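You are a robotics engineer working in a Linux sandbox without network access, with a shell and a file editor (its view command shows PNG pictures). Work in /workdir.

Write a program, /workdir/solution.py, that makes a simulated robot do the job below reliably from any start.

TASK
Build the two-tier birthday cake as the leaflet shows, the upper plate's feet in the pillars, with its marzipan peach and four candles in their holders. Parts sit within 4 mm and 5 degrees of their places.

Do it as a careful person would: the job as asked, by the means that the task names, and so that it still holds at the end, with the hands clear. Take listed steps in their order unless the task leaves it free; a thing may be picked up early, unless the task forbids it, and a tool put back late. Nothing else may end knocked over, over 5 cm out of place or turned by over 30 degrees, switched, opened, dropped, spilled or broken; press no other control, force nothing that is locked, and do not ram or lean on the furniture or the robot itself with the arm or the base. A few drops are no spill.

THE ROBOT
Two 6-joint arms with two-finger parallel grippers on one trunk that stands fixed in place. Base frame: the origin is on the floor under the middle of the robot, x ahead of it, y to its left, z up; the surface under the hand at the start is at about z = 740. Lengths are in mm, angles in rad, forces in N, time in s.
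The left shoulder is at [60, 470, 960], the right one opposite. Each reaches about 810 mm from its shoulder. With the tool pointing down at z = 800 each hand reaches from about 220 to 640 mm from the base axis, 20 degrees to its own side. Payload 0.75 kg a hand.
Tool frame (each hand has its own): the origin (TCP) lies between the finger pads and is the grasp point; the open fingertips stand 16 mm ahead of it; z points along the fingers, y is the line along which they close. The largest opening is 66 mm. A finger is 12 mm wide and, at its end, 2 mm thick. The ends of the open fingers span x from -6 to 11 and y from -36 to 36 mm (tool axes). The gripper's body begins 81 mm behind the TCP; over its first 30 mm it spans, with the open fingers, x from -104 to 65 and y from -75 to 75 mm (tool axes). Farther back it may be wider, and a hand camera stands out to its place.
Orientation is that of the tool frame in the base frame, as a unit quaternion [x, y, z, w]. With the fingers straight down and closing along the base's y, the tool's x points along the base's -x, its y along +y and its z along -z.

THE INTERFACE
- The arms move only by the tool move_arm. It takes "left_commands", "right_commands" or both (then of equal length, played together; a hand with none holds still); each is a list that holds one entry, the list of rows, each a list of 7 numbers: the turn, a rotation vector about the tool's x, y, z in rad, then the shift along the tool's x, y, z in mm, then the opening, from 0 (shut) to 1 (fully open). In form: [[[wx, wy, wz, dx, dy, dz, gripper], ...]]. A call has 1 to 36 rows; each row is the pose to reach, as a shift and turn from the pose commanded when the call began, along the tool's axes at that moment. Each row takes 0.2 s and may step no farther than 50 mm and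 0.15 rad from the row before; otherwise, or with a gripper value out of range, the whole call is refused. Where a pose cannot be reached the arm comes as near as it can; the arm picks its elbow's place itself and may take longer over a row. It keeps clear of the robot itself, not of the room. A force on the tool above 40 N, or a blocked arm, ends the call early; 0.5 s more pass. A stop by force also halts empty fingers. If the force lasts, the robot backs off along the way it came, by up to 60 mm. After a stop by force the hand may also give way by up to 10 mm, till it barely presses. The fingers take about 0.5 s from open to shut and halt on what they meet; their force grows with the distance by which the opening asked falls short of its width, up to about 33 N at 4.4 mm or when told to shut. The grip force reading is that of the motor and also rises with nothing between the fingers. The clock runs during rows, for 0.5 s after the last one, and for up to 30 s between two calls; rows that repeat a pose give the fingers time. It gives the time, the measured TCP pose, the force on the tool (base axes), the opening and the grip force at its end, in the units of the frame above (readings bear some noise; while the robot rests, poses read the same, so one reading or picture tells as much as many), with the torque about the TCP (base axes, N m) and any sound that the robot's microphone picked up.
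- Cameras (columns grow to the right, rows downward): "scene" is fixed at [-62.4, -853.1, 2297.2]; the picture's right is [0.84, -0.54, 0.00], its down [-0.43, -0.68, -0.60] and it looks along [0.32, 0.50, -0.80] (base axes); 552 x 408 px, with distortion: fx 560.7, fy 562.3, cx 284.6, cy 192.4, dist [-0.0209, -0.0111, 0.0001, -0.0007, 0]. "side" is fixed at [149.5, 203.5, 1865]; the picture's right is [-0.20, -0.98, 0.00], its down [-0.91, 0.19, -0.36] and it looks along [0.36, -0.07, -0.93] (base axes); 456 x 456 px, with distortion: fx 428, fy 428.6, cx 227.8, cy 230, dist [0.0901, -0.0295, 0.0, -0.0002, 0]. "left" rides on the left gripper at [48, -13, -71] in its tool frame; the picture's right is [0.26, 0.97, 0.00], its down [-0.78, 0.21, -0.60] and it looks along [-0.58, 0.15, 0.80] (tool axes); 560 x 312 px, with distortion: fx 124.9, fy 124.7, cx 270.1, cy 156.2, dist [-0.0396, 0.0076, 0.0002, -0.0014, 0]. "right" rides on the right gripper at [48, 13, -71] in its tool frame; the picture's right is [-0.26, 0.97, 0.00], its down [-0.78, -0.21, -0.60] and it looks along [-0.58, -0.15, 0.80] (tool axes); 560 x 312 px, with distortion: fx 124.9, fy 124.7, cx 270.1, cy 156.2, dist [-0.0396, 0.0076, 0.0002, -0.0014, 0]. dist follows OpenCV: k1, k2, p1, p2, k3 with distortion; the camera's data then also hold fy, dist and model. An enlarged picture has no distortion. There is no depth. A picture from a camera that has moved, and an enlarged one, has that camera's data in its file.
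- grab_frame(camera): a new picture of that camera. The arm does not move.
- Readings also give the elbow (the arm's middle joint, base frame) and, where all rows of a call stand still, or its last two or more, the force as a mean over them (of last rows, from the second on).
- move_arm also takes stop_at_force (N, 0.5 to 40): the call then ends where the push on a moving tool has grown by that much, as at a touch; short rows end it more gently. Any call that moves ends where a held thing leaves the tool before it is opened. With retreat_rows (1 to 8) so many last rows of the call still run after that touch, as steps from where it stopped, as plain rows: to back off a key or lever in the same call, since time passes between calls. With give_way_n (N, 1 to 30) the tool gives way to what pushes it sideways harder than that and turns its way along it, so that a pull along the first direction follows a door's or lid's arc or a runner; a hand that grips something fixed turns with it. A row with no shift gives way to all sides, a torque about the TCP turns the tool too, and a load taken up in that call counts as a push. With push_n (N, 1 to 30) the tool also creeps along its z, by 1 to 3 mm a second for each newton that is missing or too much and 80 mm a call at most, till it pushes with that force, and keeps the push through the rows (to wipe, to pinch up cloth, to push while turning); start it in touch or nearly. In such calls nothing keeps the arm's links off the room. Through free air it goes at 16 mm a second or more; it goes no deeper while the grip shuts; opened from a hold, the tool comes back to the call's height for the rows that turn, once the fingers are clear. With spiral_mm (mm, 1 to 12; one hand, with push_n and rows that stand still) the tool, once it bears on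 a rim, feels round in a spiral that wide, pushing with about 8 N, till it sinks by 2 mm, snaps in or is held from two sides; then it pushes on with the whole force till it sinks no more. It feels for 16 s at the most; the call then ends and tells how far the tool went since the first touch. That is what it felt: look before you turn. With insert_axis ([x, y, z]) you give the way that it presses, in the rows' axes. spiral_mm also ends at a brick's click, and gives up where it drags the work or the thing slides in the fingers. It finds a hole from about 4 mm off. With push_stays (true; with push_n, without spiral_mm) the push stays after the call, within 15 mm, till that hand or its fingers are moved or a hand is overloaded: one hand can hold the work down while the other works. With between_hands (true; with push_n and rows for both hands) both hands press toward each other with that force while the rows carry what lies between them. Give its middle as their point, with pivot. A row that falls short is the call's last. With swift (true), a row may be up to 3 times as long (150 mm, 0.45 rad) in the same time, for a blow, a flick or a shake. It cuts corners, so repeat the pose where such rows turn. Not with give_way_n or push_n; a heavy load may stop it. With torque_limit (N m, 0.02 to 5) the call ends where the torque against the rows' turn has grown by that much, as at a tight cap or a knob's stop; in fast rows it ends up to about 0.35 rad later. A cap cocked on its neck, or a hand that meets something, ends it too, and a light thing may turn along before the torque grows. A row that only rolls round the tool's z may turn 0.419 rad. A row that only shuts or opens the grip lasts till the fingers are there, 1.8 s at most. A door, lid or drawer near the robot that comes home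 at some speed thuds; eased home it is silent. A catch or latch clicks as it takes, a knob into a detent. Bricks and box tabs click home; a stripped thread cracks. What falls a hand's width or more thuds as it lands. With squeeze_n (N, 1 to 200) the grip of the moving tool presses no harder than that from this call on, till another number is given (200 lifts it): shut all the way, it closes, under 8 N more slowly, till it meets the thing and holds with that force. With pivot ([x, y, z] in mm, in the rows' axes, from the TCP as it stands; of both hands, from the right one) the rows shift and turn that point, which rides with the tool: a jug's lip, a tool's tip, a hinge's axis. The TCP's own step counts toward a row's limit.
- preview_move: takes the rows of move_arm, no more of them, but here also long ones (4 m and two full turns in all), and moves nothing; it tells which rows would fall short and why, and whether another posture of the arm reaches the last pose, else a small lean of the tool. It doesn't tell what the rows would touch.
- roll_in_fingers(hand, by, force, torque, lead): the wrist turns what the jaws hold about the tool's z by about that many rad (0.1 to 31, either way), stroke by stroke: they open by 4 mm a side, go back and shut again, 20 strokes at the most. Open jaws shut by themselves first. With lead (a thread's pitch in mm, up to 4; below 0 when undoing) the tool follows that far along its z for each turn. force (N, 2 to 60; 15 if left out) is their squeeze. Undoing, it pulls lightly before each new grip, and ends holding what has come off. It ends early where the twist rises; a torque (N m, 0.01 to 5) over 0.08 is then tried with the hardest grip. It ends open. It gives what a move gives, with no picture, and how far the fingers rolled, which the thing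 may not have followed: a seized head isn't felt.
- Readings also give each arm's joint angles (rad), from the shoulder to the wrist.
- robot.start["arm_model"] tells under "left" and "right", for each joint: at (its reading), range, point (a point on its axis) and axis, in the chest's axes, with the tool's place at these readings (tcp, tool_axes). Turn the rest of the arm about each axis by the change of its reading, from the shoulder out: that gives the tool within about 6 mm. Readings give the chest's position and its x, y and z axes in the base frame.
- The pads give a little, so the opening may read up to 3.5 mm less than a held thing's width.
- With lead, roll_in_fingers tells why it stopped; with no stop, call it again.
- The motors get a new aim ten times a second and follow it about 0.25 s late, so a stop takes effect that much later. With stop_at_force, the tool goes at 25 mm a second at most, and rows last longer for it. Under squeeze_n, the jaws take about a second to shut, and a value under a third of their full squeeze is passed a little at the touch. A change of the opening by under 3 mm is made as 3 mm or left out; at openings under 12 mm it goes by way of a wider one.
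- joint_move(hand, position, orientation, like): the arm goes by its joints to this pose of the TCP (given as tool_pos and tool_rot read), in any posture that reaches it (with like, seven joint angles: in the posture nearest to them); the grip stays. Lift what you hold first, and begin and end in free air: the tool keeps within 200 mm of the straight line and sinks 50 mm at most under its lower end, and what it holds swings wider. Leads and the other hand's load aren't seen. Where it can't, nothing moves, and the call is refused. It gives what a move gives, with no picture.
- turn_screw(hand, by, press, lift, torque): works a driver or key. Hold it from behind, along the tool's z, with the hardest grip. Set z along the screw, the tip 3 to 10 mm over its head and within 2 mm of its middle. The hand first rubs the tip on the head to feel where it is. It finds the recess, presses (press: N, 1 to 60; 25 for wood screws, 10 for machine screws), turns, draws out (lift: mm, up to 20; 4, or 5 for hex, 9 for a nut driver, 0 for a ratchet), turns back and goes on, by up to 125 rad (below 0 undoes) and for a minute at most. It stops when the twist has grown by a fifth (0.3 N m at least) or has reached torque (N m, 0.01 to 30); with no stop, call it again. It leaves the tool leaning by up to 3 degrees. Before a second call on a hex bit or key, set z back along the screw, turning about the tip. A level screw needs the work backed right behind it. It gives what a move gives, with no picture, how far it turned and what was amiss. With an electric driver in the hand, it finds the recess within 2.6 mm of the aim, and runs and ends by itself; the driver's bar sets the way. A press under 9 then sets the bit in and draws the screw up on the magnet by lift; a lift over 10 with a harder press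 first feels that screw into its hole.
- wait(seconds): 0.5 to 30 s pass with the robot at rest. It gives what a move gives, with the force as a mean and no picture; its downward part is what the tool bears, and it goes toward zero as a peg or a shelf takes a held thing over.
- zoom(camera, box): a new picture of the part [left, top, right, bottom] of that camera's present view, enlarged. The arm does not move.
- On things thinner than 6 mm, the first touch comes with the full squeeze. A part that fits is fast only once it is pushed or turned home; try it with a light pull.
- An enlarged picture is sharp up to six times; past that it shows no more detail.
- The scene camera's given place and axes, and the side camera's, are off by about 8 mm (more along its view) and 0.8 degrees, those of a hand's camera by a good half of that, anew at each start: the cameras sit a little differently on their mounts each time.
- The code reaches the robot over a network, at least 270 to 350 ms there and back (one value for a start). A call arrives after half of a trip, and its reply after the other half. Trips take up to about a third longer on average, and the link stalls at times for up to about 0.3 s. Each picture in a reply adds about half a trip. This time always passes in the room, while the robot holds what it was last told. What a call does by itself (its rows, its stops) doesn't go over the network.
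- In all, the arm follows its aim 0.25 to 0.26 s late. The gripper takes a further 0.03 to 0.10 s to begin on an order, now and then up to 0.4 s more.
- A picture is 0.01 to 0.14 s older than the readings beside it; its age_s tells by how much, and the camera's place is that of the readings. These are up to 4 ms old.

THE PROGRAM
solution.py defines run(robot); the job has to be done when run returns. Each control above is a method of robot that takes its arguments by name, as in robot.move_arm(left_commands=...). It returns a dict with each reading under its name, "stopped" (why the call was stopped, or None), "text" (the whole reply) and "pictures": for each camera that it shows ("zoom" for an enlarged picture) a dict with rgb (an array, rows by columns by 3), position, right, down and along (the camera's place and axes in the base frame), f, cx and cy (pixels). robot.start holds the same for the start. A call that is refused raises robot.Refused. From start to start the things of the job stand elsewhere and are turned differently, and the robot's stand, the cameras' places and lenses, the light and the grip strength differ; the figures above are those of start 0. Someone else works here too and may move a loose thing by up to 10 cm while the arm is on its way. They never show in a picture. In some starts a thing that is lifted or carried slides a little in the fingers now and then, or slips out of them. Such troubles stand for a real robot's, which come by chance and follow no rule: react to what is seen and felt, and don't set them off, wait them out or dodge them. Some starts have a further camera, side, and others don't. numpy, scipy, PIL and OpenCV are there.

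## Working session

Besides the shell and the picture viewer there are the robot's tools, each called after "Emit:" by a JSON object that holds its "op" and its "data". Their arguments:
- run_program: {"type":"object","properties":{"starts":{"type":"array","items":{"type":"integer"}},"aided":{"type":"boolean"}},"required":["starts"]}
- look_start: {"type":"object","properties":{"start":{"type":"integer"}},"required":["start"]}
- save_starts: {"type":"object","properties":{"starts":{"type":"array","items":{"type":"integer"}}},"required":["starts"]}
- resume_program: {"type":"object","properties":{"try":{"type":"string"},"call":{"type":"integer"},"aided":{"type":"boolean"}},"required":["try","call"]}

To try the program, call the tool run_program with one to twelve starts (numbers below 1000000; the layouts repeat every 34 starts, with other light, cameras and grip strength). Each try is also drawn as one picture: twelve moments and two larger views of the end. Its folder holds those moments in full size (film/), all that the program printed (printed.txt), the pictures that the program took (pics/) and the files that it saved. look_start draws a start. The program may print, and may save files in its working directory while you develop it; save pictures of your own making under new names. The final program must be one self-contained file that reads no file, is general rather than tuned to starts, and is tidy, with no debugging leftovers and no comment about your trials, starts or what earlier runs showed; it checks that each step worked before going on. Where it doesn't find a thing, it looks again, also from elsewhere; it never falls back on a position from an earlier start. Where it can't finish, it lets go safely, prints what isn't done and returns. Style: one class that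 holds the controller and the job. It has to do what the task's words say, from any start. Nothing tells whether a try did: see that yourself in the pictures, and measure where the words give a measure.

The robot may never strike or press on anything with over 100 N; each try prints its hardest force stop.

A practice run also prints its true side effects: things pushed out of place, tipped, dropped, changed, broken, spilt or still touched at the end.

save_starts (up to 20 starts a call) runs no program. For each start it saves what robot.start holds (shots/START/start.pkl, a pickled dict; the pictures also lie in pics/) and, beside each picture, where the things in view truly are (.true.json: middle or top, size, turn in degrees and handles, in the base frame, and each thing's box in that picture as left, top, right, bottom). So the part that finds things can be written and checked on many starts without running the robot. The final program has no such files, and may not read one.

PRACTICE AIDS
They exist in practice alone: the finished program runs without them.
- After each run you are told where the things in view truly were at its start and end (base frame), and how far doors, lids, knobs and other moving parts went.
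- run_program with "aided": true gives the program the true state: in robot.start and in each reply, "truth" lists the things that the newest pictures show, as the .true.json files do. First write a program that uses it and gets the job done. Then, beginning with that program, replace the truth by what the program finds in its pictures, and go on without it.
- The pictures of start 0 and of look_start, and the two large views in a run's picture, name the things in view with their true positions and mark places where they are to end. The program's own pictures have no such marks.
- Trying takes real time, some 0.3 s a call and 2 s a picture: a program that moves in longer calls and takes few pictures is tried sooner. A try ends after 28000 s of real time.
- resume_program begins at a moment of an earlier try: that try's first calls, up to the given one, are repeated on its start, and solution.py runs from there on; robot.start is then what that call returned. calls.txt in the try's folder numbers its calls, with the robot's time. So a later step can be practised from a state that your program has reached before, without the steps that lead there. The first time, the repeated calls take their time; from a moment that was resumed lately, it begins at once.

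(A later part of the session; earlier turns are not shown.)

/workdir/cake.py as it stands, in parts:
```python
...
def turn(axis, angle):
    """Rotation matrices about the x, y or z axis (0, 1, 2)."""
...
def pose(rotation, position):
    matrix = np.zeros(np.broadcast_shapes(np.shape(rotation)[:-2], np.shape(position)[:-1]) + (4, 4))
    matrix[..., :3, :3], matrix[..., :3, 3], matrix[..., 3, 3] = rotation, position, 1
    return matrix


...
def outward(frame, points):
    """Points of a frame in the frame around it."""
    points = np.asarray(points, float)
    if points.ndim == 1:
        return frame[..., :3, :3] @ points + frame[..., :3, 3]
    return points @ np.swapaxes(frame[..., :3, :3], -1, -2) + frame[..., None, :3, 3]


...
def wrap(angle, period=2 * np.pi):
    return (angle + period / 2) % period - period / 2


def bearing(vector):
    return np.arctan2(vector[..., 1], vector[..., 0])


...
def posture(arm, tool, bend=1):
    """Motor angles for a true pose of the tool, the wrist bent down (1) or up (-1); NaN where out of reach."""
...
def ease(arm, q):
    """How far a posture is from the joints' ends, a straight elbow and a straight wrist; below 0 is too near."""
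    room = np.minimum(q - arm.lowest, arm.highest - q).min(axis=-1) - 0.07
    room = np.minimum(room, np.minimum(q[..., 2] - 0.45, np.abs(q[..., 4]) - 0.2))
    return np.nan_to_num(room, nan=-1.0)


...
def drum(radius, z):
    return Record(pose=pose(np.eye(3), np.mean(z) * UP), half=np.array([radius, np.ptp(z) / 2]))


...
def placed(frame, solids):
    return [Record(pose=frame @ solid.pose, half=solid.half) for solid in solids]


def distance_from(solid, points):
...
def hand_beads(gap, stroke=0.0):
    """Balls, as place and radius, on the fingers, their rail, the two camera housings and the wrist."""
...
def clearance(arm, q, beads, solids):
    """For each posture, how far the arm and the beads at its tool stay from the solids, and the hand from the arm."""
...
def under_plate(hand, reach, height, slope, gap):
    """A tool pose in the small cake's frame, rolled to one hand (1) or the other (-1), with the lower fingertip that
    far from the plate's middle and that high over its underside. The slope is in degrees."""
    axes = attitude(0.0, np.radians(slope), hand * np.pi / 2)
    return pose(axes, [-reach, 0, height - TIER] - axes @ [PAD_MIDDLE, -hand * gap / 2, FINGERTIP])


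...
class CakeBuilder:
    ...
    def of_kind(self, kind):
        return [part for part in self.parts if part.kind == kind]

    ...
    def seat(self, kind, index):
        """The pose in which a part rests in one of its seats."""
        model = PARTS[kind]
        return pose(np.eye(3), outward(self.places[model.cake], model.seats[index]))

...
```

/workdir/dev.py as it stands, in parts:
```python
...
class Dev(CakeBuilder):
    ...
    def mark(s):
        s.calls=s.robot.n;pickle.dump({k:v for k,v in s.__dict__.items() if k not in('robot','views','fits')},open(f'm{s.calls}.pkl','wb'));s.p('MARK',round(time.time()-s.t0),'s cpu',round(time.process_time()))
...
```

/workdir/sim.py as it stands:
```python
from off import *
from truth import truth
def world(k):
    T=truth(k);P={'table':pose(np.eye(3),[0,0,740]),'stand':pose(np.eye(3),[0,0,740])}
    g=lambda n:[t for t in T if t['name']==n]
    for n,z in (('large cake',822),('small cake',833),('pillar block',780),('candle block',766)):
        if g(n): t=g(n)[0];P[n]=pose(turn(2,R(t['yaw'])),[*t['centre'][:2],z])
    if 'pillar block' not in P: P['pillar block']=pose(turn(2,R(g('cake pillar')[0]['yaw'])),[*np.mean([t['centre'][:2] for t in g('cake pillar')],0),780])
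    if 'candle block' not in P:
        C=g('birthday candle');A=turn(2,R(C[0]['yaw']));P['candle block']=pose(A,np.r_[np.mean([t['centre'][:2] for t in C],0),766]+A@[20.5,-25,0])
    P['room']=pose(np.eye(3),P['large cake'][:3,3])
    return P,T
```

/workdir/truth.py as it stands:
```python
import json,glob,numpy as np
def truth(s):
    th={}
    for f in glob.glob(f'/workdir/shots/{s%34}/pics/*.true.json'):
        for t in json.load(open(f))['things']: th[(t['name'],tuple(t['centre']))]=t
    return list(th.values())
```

```bash
cd /workdir; ls runs/040_start1; grep -v 'split\|   at ' runs/040_start1/log.txt | cut -c1-190 | tail -40; cat summ.txt | head -50 | cut -c1-250
```

```text
calls.txt
film
film.png
log.txt
m233.pkl
m292.pkl
m355.pkl
m414.pkl
m465.pkl
m622.pkl
pics
printed.txt
solution.py
state.pkl
#536 v98  f45 confirm pillar [482.4, 76.6, 850.0] t0.0@0 [0.66 0.59] d [ 0.8 -0.   0.2]
#544 v100  track small cake [ 0.15  0.44 -0.08 -0.04] [0.8 0.6]
#544 v100 SETBACK there is no room to take the plate ['stack', 'plate_way']
#555 v102  track large cake [-0.11  0.85  0.48 90.08] [0.7  0.67]
#555 v102  f46 confirm pillar [566.8, -6.6, 850.5] t0.0@0 [0.66 0.67] d [-0.1  0.2  0.1]
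#555 v102  f47 confirm pillar [566.8, 77.7, 850.3] t0.0@0 [0.68 0.63] d [ 0.5 -0.3 -0.1]
#555 v102  f48 confirm pillar [481.7, 77.4, 850.6] t0.0@0 [0.68 0.66] d [0.2 0.  0.3]
#555 v102  f49 confirm pillar [482.0, -7.9, 850.0] t0.0@0 [0.68 0.7 ] d [-0.  -0.4 -0.4]
#563 v104  track large cake [ 0.39 -0.91 -0.11 -0.17] [0.64 0.69]
#563 v104  f50 confirm pillar [567.0, -7.1, 850.7] t0.0@0 [0.65 0.68] d [-0.2  0.8  0.4]
#563 v104  f51 confirm pillar [567.0, 76.7, 849.9] t0.0@0 [0.61 0.71] d [ 0.2 -0.2 -0.4]
#563 v104  f52 confirm pillar [482.4, 77.0, 850.8] t0.0@0 [0.61 0.64] d [0.4 0.4 0.6]
#563 v104  f53 confirm pillar [482.1, -8.2, 850.4] t0.0@0 [0.68 0.67] d [-0.2  0.   0.2]
#571 v106  track small cake [ 0.55 -0.19  1.53 -0.36] [0.84 0.65]
#571 v106 SETBACK there is no room to take the plate ['stack', 'plate_way']
#581 v108  track large cake [ 0.06  0.09 -0.24  0.08] [0.65 0.71]
#581 v108  f54 confirm pillar [567.2, -7.7, 850.1] t0.0@0 [0.69 0.7 ] d [-0.1  0.1  0.1]
#581 v108  f55 confirm pillar [567.1, 76.7, 850.6] t0.0@0 [0.69 0.7 ] d [ 0.3 -0.4  0.7]
#581 v108  f56 confirm pillar [482.6, 77.2, 851.2] t0.0@0 [0.65 0.65] d [0.6 0.5 1.2]
#581 v108  f57 confirm pillar [482.3, -8.4, 850.2] t0.0@0 [0.6  0.69] d [-0.1 -0.2  0.2]
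#588 v110  track large cake [ -0.22   0.27   0.14 179.85] [0.69 0.65]
#588 v110  f58 confirm pillar [482.0, 77.1, 850.0] t0.0@0 [0.65 0.69] d [ 0.1  0.1 -0.1]
#588 v110  f59 confirm pillar [482.2, -8.0, 850.0] t0.0@0 [0.68 0.67] d [ 0.1 -0.1 -0.1]
#588 v110  f60 confirm pillar [566.7, -7.3, 849.9] t0.0@0 [0.69 0.65] d [-0.3  0.3 -0.2]
#588 v110  f61 confirm pillar [566.9, 77.4, 850.8] t0.0@0 [0.71 0.67] d [0.1 0.2 0.7]
#596 v112  track small cake [ 0.14 -0.1   0.11  0.29] [0.87 0.7 ]
#596 v112 SETBACK there is no room to take the plate ['stack', 'plate_way']
#607 v114  track large cake [ 0.07 -1.38  0.1  -0.25] [0.66 0.64]
#607 v114  f62 confirm pillar [482.2, 75.6, 850.3] t0.0@0 [0.58 0.59] d [ 0.1 -0.2  0. ]
#607 v114  f63 confirm pillar [482.0, -9.3, 850.0] t0.0@0 [0.65 0.61] d [ 0.1 -0.3 -0.2]
#607 v114  f64 confirm pillar [566.9, -8.9, 850.6] t0.0@0 [0.67 0.66] d [0.1 0.3 0.3]
#607 v114  f65 confirm pillar [567.0, 75.5, 849.7] t0.0@0 [0.66 0.71] d [-0.  -0.1 -0.5]
#614 v116  track large cake [-0.13  1.09 -0.26  0.31] [0.72 0.66]
#614 v116  f66 confirm pillar [481.8, 76.7, 849.8] t0.0@0 [0.65 0.65] d [ 0.1  0.  -0.2]
#614 v116  f67 confirm pillar [481.9, -8.3, 850.0] t0.0@0 [0.7  0.66] d [-0.2 -0.2  0.1]
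#614 v116  f68 confirm pillar [566.9, -7.3, 850.3] t0.0@0 [0.71 0.68] d [-0.   0.5  0.3]
#614 v116  f69 confirm pillar [566.7, 77.1, 850.3] t0.0@0 [0.72 0.66] d [0.1 0.1 0.4]
#622 v118  track small cake [-0.26 -0.01 -0.13  0.04] [0.86 0.66]
#622 v118 SETBACK there is no room to take the plate ['stack', 'plate_way']
#622 v118 MARK 949 s cpu 81
== 0 True [ -62.4 -853.1 2297.2] 560.7 (408, 552, 3) [ 149.5  203.5 1865. ] 124.9 (312, 560, 3) [314.8, 162.9, 1092.7] [340.5, -95.3, 981.8] [0.2, -0.2, 960.1] [60.0, 470.0, 0.0]
    birthday candle [6.0, 6.0, 60.0] 523,-86,776 y-85 t0
    cake pillar [21.0, 21.0, 114.0] 474,350,803 y-91 t0 | 473,300,803 y-91 t0 | 524,349,803 y-91 t0 | 523,299,803 y-91 t0
    candle block [230.0, 90.0, 26.0] 506,-175,753 y-85 t0
    candle holder [15.0, 15.0, 31.0] 516,-359,748 y93 t90 | 598,-310,748 y-40 t90 | 440,-15,748 y86 t90 | 658,-225,748 y80 t90
    large cake [230.0, 230.0, 82.0] 579,80,781 y-90 t0
    marzipan peach [26.0, 26.0, 42.0] 377,-230,749 y159 t71
    pillar block [100.0, 100.0, 40.0] 499,324,760 y-91 t0
    small cake [146.0, 146.0, 57.0] 703,450,804 y-64 t0
== 1 True [ 665.4 -537.7 1599. ] 397.7 (408, 552, 3) [ 220.4  311.5 1811.5] 124.9 (312, 560, 3) [339.9, 98.4, 981.7] [373.4, -188.2, 1026.2] [0.1, -0.1, 959.9] [60.0, 470.0, 0.0]
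    birthday candle [6.0, 6.0, 60.0] 509,-163,776 y-90 t0 | 509,-208,776 y-90 t0 | 509,-253,776 y-90 t0 | 509,-298,776 y-90 t0
    cake pillar [21.0, 21.0, 114.0] 415,265,803 y-91 t0 | 415,215,803 y-91 t0 | 465,264,803 y-91 t0 | 465,214,803 y-91 t0
    candle holder [15.0, 15.0, 31.0] 556,-305,748 y139 t90 | 396,-166,748 y23 t90 | 536,-131,748 y68 t90 | 550,-177,748 y1 t90
    large cake [230.0, 230.0, 82.0] 529,30,781 y-90 t0
    marzipan peach [26.0, 26.0, 42.0] 418,-196,755 y-115 t111
    pillar block [100.0, 100.0, 40.0] 440,239,760 y-91 t0
    small cake [146.0, 146.0, 57.0] 473,388,804 y-83 t0
== 2 True [   95.6 -1519.   1758.4] 560.7 (408, 552, 3) [ 7.0080e+02 -2.0000e-01  1.8898e+03] 124.9 (312, 560, 3) [336.6, 108.9, 982.1] [372.6, -189.8, 983.0] [0.0, -0.1, 960.1] [60.0, 470.0, 0.0]
    birthday candle [6.0, 6.0, 60.0] 383,-165,776 y-77 t0 | 394,-209,776 y-77 t0 | 404,-253,776 y-77 t0 | 414,-297,776 y-77 t0
    cake pillar [21.0, 21.0, 114.0] 388,261,803 y-101 t0 | 378,212,803 y-101 t0 | 437,252,803 y-101 t0 | 427,203,803 y-101 t0
    candle block [230.0, 90.0, 26.0] 379,-256,753 y-77 t0
    candle holder [15.0, 15.0, 31.0] 346,-391,748 y-38 t90 | 584,-203,748 y17 t90 | 559,-368,748 y78 t90 | 515,-431,748 y157 t90
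    marzipan peach [26.0, 26.0, 42.0] 482,-502,749 y24 t71
    pillar block [100.0, 100.0, 40.0] 407,232,760 y-101 t0
    small cake [146.0, 146.0, 57.0] 485,409,804 y-117 t0
== 3 True [ -430.3 -1107.7  1857.6] 560.7 (408, 552, 3) [ 195.4  142.8 1824.5] 124.9 (312, 560, 3) [320.8, 150.8, 1049.2] [358.3, -216.1, 1044.7] [-0.2, -0.0, 959.9] [60.0, 470.0, 0.0]
    birthday candle [6.0, 6.0, 60.0] 509,-207,776 y-90 t0 | 509,-252,776 y-90 t0 | 509,-297,776 y-90 t0
    cake pillar [21.0, 21.0, 114.0] 460,267,803 y-96 t0 | 455,218,803 y-96 t0 | 510,262,803 y-96 t0 | 504,212,803 y-96 t0
    candle block [230.0, 90.0, 26.0] 484,-250,753 y-90 t0
    candle holder [15.0, 15.0, 31.0] 546,-238,747 y81 t90 | 605,-262,748 y-36 t90 | 393,-233,748 y175 t90 | 418,-156,747 y-169 t90
    large cake [230.0, 230.0, 82.0] 529,30,781 y-90 t0
    marzipan peach [26.0, 26.0, 42.0] 417,-236,749 y-163 t71
    pillar block [100.0, 100.0, 40.0] 482,240,760 y-96 t0
    small cake [146.0, 146.0, 57.0] 665,276,804 y-70 t0
== 4 True [-158.6 -863.7 1670.6] 560.7 (408, 552, 3) [ 707.2   29.4 1832.5] 124.9 (312, 560, 3) [323.5, 145.1, 1038.8] [388.4, -155.4, 982.6] [0.0, 0.0, 960.0] [60.0, 470.0, 0.0]
    birthday candle [6.0, 6.0, 60.0] 456,-90,776 y-75 t0 | 468,-134,776 y-75 t0 | 480,-177,776 y-75 t0 | 491,-221,776 y-75 t0
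    cake pillar [21.0, 21.0, 114.0] 430,341,803 y-124 t0 | 402,299,803 y-124 t0 | 471,313,803 y-124 t0 | 443,271,803 y-124 t0
    candle block [230.0, 90.0, 26.0] 455,-181,753 y-75 t0
    candle holder [15.0, 15.0, 31.0] 533,-289,748 y-74 t90 | 424,-282,748 y-177 t90 | 569,-339,748 y-137 t90 | 398,-329,748 y-15 t90
    large cake [230.0, 230.0, 82.0] 529,80,781 y-90 t0
    marzipan peach [26.0, 26.0, 42.0] 536,-387,749 y-35 t71
    small cake [146.0, 146.0, 57.0] 662,294,804 y-87 t0
== 5 True [   5.5 -673.  1931.8] 560.7 (408, 552, 3) [ 461.4   86.  1927.6] 124.9 (312, 560, 3) [296.4, 193.9, 1099.3] [342.4, -89.9, 1038.3] [0.2, -0.2, 960.1] [60.0, 470.0, 0.0]
    birthday candle [6.0, 6.0, 60.0] 526,-7,776 y-69 t0 | 542,-49,776 y-69 t0 | 557,-91,776 y-69 t0 | 573,-133,776 y-69 t0
    cake pillar [21.0, 21.0, 114.0] 505,402,803 y-105 t0 | 492,353,803 y-105 t0 | 554,389,803 y-105 t0 | 541,341,803 y-105 t0
    candle block [230.0, 90.0, 26.0] 533,-97,753 y-69 t0
    candle holder [15.0, 15.0, 31.0] 421,-250,748 y-75 t90 | 372,204,748 y39 t90 | 367,-118,748 y66 t90 | 442,15,755 y-134 t180
    large cake [230.0, 230.0, 82.0] 529,180,781 y-90 t0
    marzipan peach [26.0, 26.0, 42.0] 367,152,749 y12 t71
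    small cake [146.0, 146.0, 57.0] 491,524,804 y-92 t0
```

```bash
cd /workdir; grep -v 'split' runs/040_start1/log.txt | cut -c1-190 | sed -n '/^#465/,/^#544/p' | grep -v confirm; grep surveyed runs/040_start1/log.txt; ls runs/040_start1/film; sed -n '465,530p' runs/040_start1/calls.txt | cut -c1-150 | head -5
```

```text
#465 v88 MARK 713 s cpu 55
#476 v90  track large cake [-0.35 -0.65  0.06  0.03] [0.7 0.6]
#483 v92  track small cake [-0.15 -0.01 -0.87  0.18] [0.69 0.81]
#483 v92 PLATE -1 head 42->-87 twist 31 worth 0.29 [465.64 392.09 832.13]
#519 v94  track small cake [  4.22  -8.15  -0.9  -68.12] [0.72 0.79]
#519 v94 SETBACK there is no room to take the plate ['stack', 'plate_way']
#529 v96  track large cake [-0.52  0.07 -0.19 89.81] [0.63 0.69]
#536 v98  track large cake [   0.34   -0.22   -0.03 -179.72] [0.7  0.55]
#544 v100  track small cake [ 0.15  0.44 -0.08 -0.04] [0.8 0.6]
#233 v56 surveyed {'pillar block': [434.4, 243.2], 'candle block': [483.0, -246.5], 'leaflet': [700.6, -163.8]}
00_0s.png
01_35s.png
02_70s.png
03_108s.png
04_153s.png
05_215s.png
06_268s.png
07_376s.png
08_515s.png
09_635s.png
10_744s.png
11_831s.png
465 610.5 s zoom
466 612.5 s joint_move
467 614.1 s joint_move
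468 615.7 s joint_move
469 616.8 s joint_move
```

View /workdir/runs/040_start1/film.png

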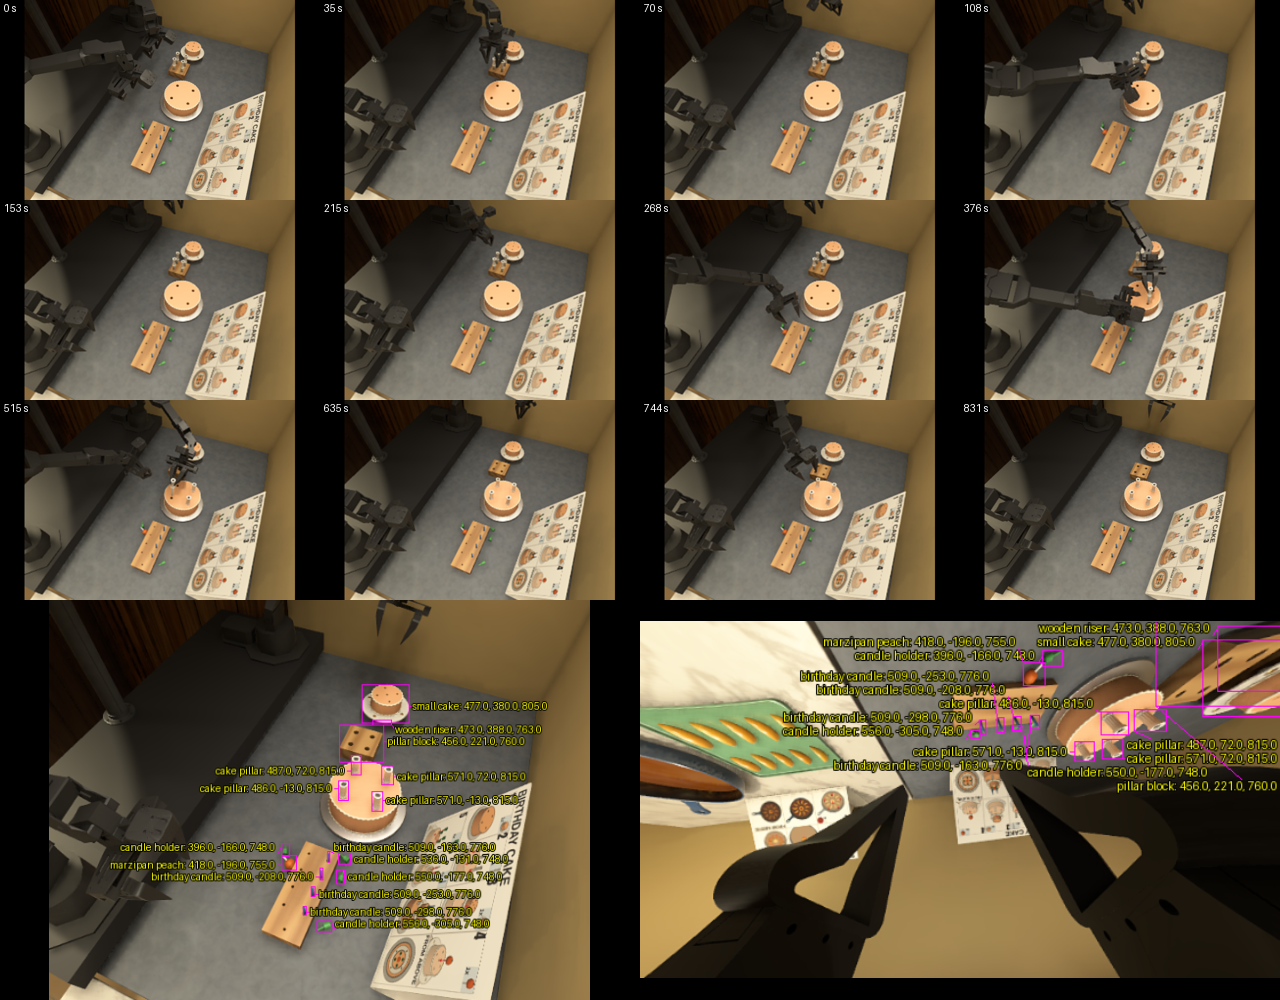

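```bash
cd /workdir; cat > t_plate.py <<'E'
from sim import *
s=mark('040_start1/m465');arm=s.L;arm.errors*=0
def scene(k):
    P,T=world(k);s.places=dict(P);s.places['riser']=P['small cake']
    for p in s.parts: p.pose=None;p.seat=None
    for i,p in enumerate(s.of_kind('pillar')): p.pose=s.seat('pillar',i);p.seat=i
if __name__=='__main__':
  for k in map(int,sys.argv[1:]):
    scene(k);cake=s.places['small cake'];print('layout',k,cake[:2,3],np.degrees(wrap(bearing(cake[:3,0]),np.pi/2)).round(),s.places['pillar block'][:2,3],s.places['large cake'][:2,3])
    solids=s.solids("table","small cake","riser",*s.of_kind("pillar"))
    H=np.radians(np.arange(-120,121,8.));print('head ',*[f'{h:4.0f}' for h in np.degrees(H)])
    for hand in (1,-1):
      for bend in (-1,1):
        sides=pose(turn(2,H),cake[:3,3]);stages=[(31,-7,9,WIDEST),(90,-7,9,WIDEST),(90,LIFT,9,WIDEST),(31,160,0,CLASP)]
        q=posture(arm,sides[:,None]@np.array([under_plate(hand,*st) for st in stages]),bend)
        e=ease(arm,q).min(1);room=clearance(arm,np.nan_to_num(q).reshape(-1,6),hand_beads(WIDEST),solids).reshape(len(q),-1).min(1)
        print(f'{hand:2}{bend:2}e',*[f'{x*100:4.0f}' for x in e])
      print('room ',*[f'{x:4.0f}' for x in room])
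E
python3 t_plate.py 1 4 20
```

```text
layout 1 [473. 388.] 7.0 [440. 239.] [529.  30.]
head  -120 -112 -104  -96  -88  -80  -72  -64  -56  -48  -40  -32  -24  -16   -8    0    8   16   24   32   40   48   56   64   72   80   88   96  104  112  120
 1-1e  -50  -38  -27  -16   -6    4   12   21   28   34   31   20    4  -13  -13    2   19   30   35   29   22   14    5   -4  -14  -24  -35  -47 -100 -100 -100
 1 1e  -26   -8    3   13   20   27   33   37   40   42   41   32   22    1   -1   22   32   41   42   40   38   33   27   21   13    4   -8  -25 -100 -100 -100
room   -84 -100 -109 -112 -111 -110 -103  -90  -71  -46  -15  -18  -26  -26  -26  -26  -26  -26  -26  -15   -4  -12  -22  -22  -22  -22  -22  -22   -8   -5   25
-1-1e  -51  -38  -27  -16   -6    4   12   21   28   34   32   22    6  -11  -14    0   17   29   35   29   22   14    5   -4  -14  -24  -35  -47 -100 -100 -100
-1 1e  -31  -10    2   11   19   26   32   37   40   41   41   34   24    5   -5   21   30   41   42   41   38   34   28   22   14    5   -6  -21 -100 -100 -100
room   -81  -97 -107 -111 -111 -111 -105  -93  -74  -50  -20  -15  -26  -26  -26  -26  -26  -26  -26  -18    2   -9  -17  -22  -22  -22  -22  -22   -9  -12   25
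layout 4 [662. 294.] 3.0 [436.5 306. ] [529.  80.]
head  -120 -112 -104  -96  -88  -80  -72  -64  -56  -48  -40  -32  -24  -16   -8    0    8   16   24   32   40   48   56   64   72   80   88   96  104  112  120
 1-1e -100 -100 -100 -100 -100  -10    2   11   18   23   27   29   31   31   30   29   26   22   16    9   -1  -14 -100 -100 -100 -100 -100 -100 -100 -100 -100
 1 1e -100 -100 -100 -100 -100  -10    2   11   18   23   27   29    9  -14   13   29   26   22   16    9   -1  -14 -100 -100 -100 -100 -100 -100 -100 -100 -100
room    25   25   25   25   10   25   25   25   25   18   18   18    1  -18  -18   -6  -22  -25  -25  -12   -6  -10   25   25   25   25   25   25   25   25   25
-1-1e -100 -100 -100 -100 -100  -13    0   10   17   22   26   29   30   31   31   29   26   23   17   11    2  -11 -100 -100 -100 -100 -100 -100 -100 -100 -100
-1 1e -100 -100 -100 -100 -100  -13    0   10   17   22   26   29   11  -16   11   29   26   23   17   11    2  -11 -100 -100 -100 -100 -100 -100 -100 -100 -100
room    25   25   25   25   25   25   25   25   25   25   25   19    8   -4   -5  -18  -18  -16  -17  -22  -20   -9   13   25   25   25   25   25   25   25   25
layout 20 [635. 451.] 32.0 [438.5 310.5] [529.  80.]
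head  -120 -112 -104  -96  -88  -80  -72  -64  -56  -48  -40  -32  -24  -16   -8    0    8   16   24   32   40   48   56   64   72   80   88   96  104  112  120
 1-1e -100 -100 -100 -100 -100  -27   -4    9   16   23   28   32   34   36   37   37   36   35   33   29   24   19   11    1  -16 -100 -100 -100 -100 -100 -100
 1 1e -100 -100 -100 -100 -100  -27   -4    9   16   23   28   32   34   29    3   -9   17   35   33   29   24   19   11    1  -16 -100 -100 -100 -100 -100 -100
room    25   25   25   25   25 -123 -116 -103  -84  -59  -28    6   25   25   18   18   18   -3  -18  -18  -18  -15  -14  -18  -18    5   25   25   25   25   25
-1-1e -100 -100 -100 -100 -100  -37   -7    7   15   22   27   31   34   36   37   37   37   35   33   30   25   20   13    3  -13 -100 -100 -100 -100 -100 -100
-1 1e -100 -100 -100 -100 -100  -37   -7    7   15   22   27   31   34   31    5  -11   15   35   33   30   25   20   13    3  -13 -100 -100 -100 -100 -100 -100
room    25   25   25   25   25 -124 -118 -106  -87  -63  -33   -4   16   25   25   25   22    2  -17  -18  -18  -18  -11  -18  -18   -2   25   25   25   25   25
```

```bash
cd /workdir; cat > t_plate2.py <<'E'
from t_plate import *
# feet clearance vs askew
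feet=[s_ for f in FEET for s_ in placed(pose(np.eye(3),f-TIER*UP),[drum(5,(-9,0))])]
z=np.linspace(-66,15.3,80)
for hand in (1,-1):
    out=[]
    for a in range(-30,31,3):
        T=pose(turn(2,R(a)),np.zeros(3))@under_plate(hand,14,-3,6.5,50)
        pts=np.vstack([np.c_[x,-hand*(25+0.087*(15.3-z)),z] for x in (np.interp(z,[-60,-52,15.3],[-20,-27,-1.7]),np.interp(z,[-60,-52,-36,15.3],[20,28,19,8.3]))])
        out.append(f'{a}:{min(distance_from(f,outward(T,pts)).min() for f in feet):.0f}')
    print(hand,*out)
for k in range(34):
    try: scene(k)
    except KeyError: print(k,'no truth');continue
    cake=s.places['small cake'];solids=s.solids("table","small cake","riser",*s.of_kind("pillar"));res=[]
    for sl in (9,22):
      best=(-99,)
      for hand in (1,-1):
        H=np.radians(np.arange(-120,121,3.));sides=pose(turn(2,H),cake[:3,3]);stages=[(31,-7,9,WIDEST),(54,2,7,CLASP),(60,-7,(sl+8)/2,WIDEST),(90,-7,sl,WIDEST),(90,LIFT,sl,WIDEST),(31,160,0,CLASP)]
        q=posture(arm,sides[:,None]@np.array([under_plate(hand,*st) for st in stages]),-1)
        e=ease(arm,q).min(1);room=clearance(arm,np.nan_to_num(q).reshape(-1,6),hand_beads(WIDEST),solids).reshape(len(q),-1).min(1)
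        ask=wrap(H-bearing(cake[:3,0])+0.05*hand,np.pi/2)
        w=np.where((e>0)&(abs(ask)<0.3),np.minimum(room/15,1)+np.minimum(e,.3)-0.3*abs(ask),-9);i=w.argmax()
        best=max(best,(round(w[i],2),hand,round(np.degrees(H[i])),round(np.degrees(ask[i])),round(room[i]),round(e[i],2)))
      res.append([float(x) for x in best])
    print(k,cake[:2,3],*res)
E
python3 t_plate2.py
```

```text
1 -30:-2 -27:-0 -24:3 -21:6 -18:9 -15:12 -12:15 -9:18 -6:20 -3:23 0:20 3:17 6:14 9:11 12:8 15:5 18:2 21:-1 24:-2 27:-2 30:1
-1 -30:1 -27:-2 -24:-2 -21:-1 -18:2 -15:5 -12:8 -9:11 -6:14 -3:17 0:20 3:23 6:20 9:18 12:15 15:12 18:9 21:6 24:3 27:-0 30:-2
0 [703. 450.] [1.03, 1.0, 6.0, -17.0, 13.0, 0.28] [1.03, 1.0, 6.0, -17.0, 13.0, 0.28]
1 [473. 388.] [-1.52, -1.0, 21.0, 11.0, -26.0, 0.3] [0.21, -1.0, 27.0, 17.0, 0.0, 0.33]
2 no truth
3 [665. 276.] [1.11, -1.0, -51.0, 16.0, 25.0, 0.2] [1.11, -1.0, -51.0, 16.0, 25.0, 0.2]
4 [662. 294.] [0.96, -1.0, -69.0, 15.0, 25.0, 0.04] [0.96, -1.0, -69.0, 15.0, 25.0, 0.04]
5 [491. 524.] [-0.41, 1.0, 69.0, -16.0, -7.0, 0.12] [0.79, 1.0, -21.0, -16.0, 9.0, 0.28]
6 [705. 378.] [1.1, -1.0, 9.0, -17.0, 14.0, 0.25] [1.1, -1.0, 9.0, -17.0, 14.0, 0.25]
7 [629. 400.] [1.24, 1.0, -30.0, 11.0, 17.0, 0.34] [1.24, 1.0, -30.0, 11.0, 25.0, 0.34]
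8 [467. 525.] [1.22, -1.0, 45.0, 15.0, 15.0, 0.32] [1.24, -1.0, 42.0, 12.0, 25.0, 0.3]
9 [591. 474.] [1.29, 1.0, 6.0, -2.0, 18.0, 0.33] [1.29, 1.0, 6.0, -2.0, 18.0, 0.37]
10 no truth
11 no truth
12 [519. 535.] [1.18, -1.0, 27.0, 8.0, 15.0, 0.25] [1.2, -1.0, 24.0, 5.0, 16.0, 0.22]
13 [599. 428.] [1.3, 1.0, -3.0, 1.0, 25.0, 0.35] [1.3, 1.0, -3.0, 1.0, 25.0, 0.38]
14 [676. 407.] [1.3, 1.0, -12.0, 1.0, 25.0, 0.32] [1.3, 1.0, -12.0, 1.0, 25.0, 0.32]
15 [562. 446.] [1.29, -1.0, 18.0, 1.0, 18.0, 0.35] [1.29, -1.0, 18.0, 1.0, 18.0, 0.36]
16 no truth
17 [673. 316.] [1.29, -1.0, -24.0, 1.0, 22.0, 0.29] [1.29, -1.0, -24.0, 1.0, 22.0, 0.29]
18 no truth
19 [716. 435.] [1.25, -1.0, -15.0, -1.0, 25.0, 0.25] [1.25, -1.0, -15.0, -1.0, 25.0, 0.25]
20 [635. 451.] [0.69, 1.0, 12.0, -17.0, 7.0, 0.35] [0.6, 1.0, 12.0, -17.0, 6.0, 0.35]
21 [525. 452.] [1.2, 1.0, -24.0, -15.0, 16.0, 0.28] [1.2, 1.0, -24.0, -15.0, 25.0, 0.28]
22 [438. 464.] [1.1, 1.0, 54.0, -8.0, 25.0, 0.14] [1.12, 1.0, 48.0, -14.0, 25.0, 0.2]
23 no truth
24 [632. 410.] [1.24, 1.0, -27.0, 11.0, 21.0, 0.34] [1.24, 1.0, -27.0, 11.0, 25.0, 0.34]
25 [629. 398.] [1.3, 1.0, 0.0, 0.0, 18.0, 0.36] [1.3, 1.0, 0.0, 0.0, 18.0, 0.36]
26 no truth
27 [618. 416.] [1.3, 1.0, -9.0, 0.0, 25.0, 0.37] [1.3, 1.0, -9.0, 0.0, 25.0, 0.37]
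28 [632. 412.] [1.28, 1.0, -27.0, 4.0, 19.0, 0.34] [1.28, 1.0, -27.0, 4.0, 25.0, 0.34]
29 no truth
30 [617. 359.] [1.28, -1.0, -3.0, -4.0, 16.0, 0.37] [1.28, -1.0, -3.0, -4.0, 16.0, 0.37]
31 no truth
32 no truth
33 [481. 415.] [1.07, 1.0, 51.0, -16.0, 25.0, 0.15] [1.07, 1.0, 51.0, -16.0, 25.0, 0.15]
```

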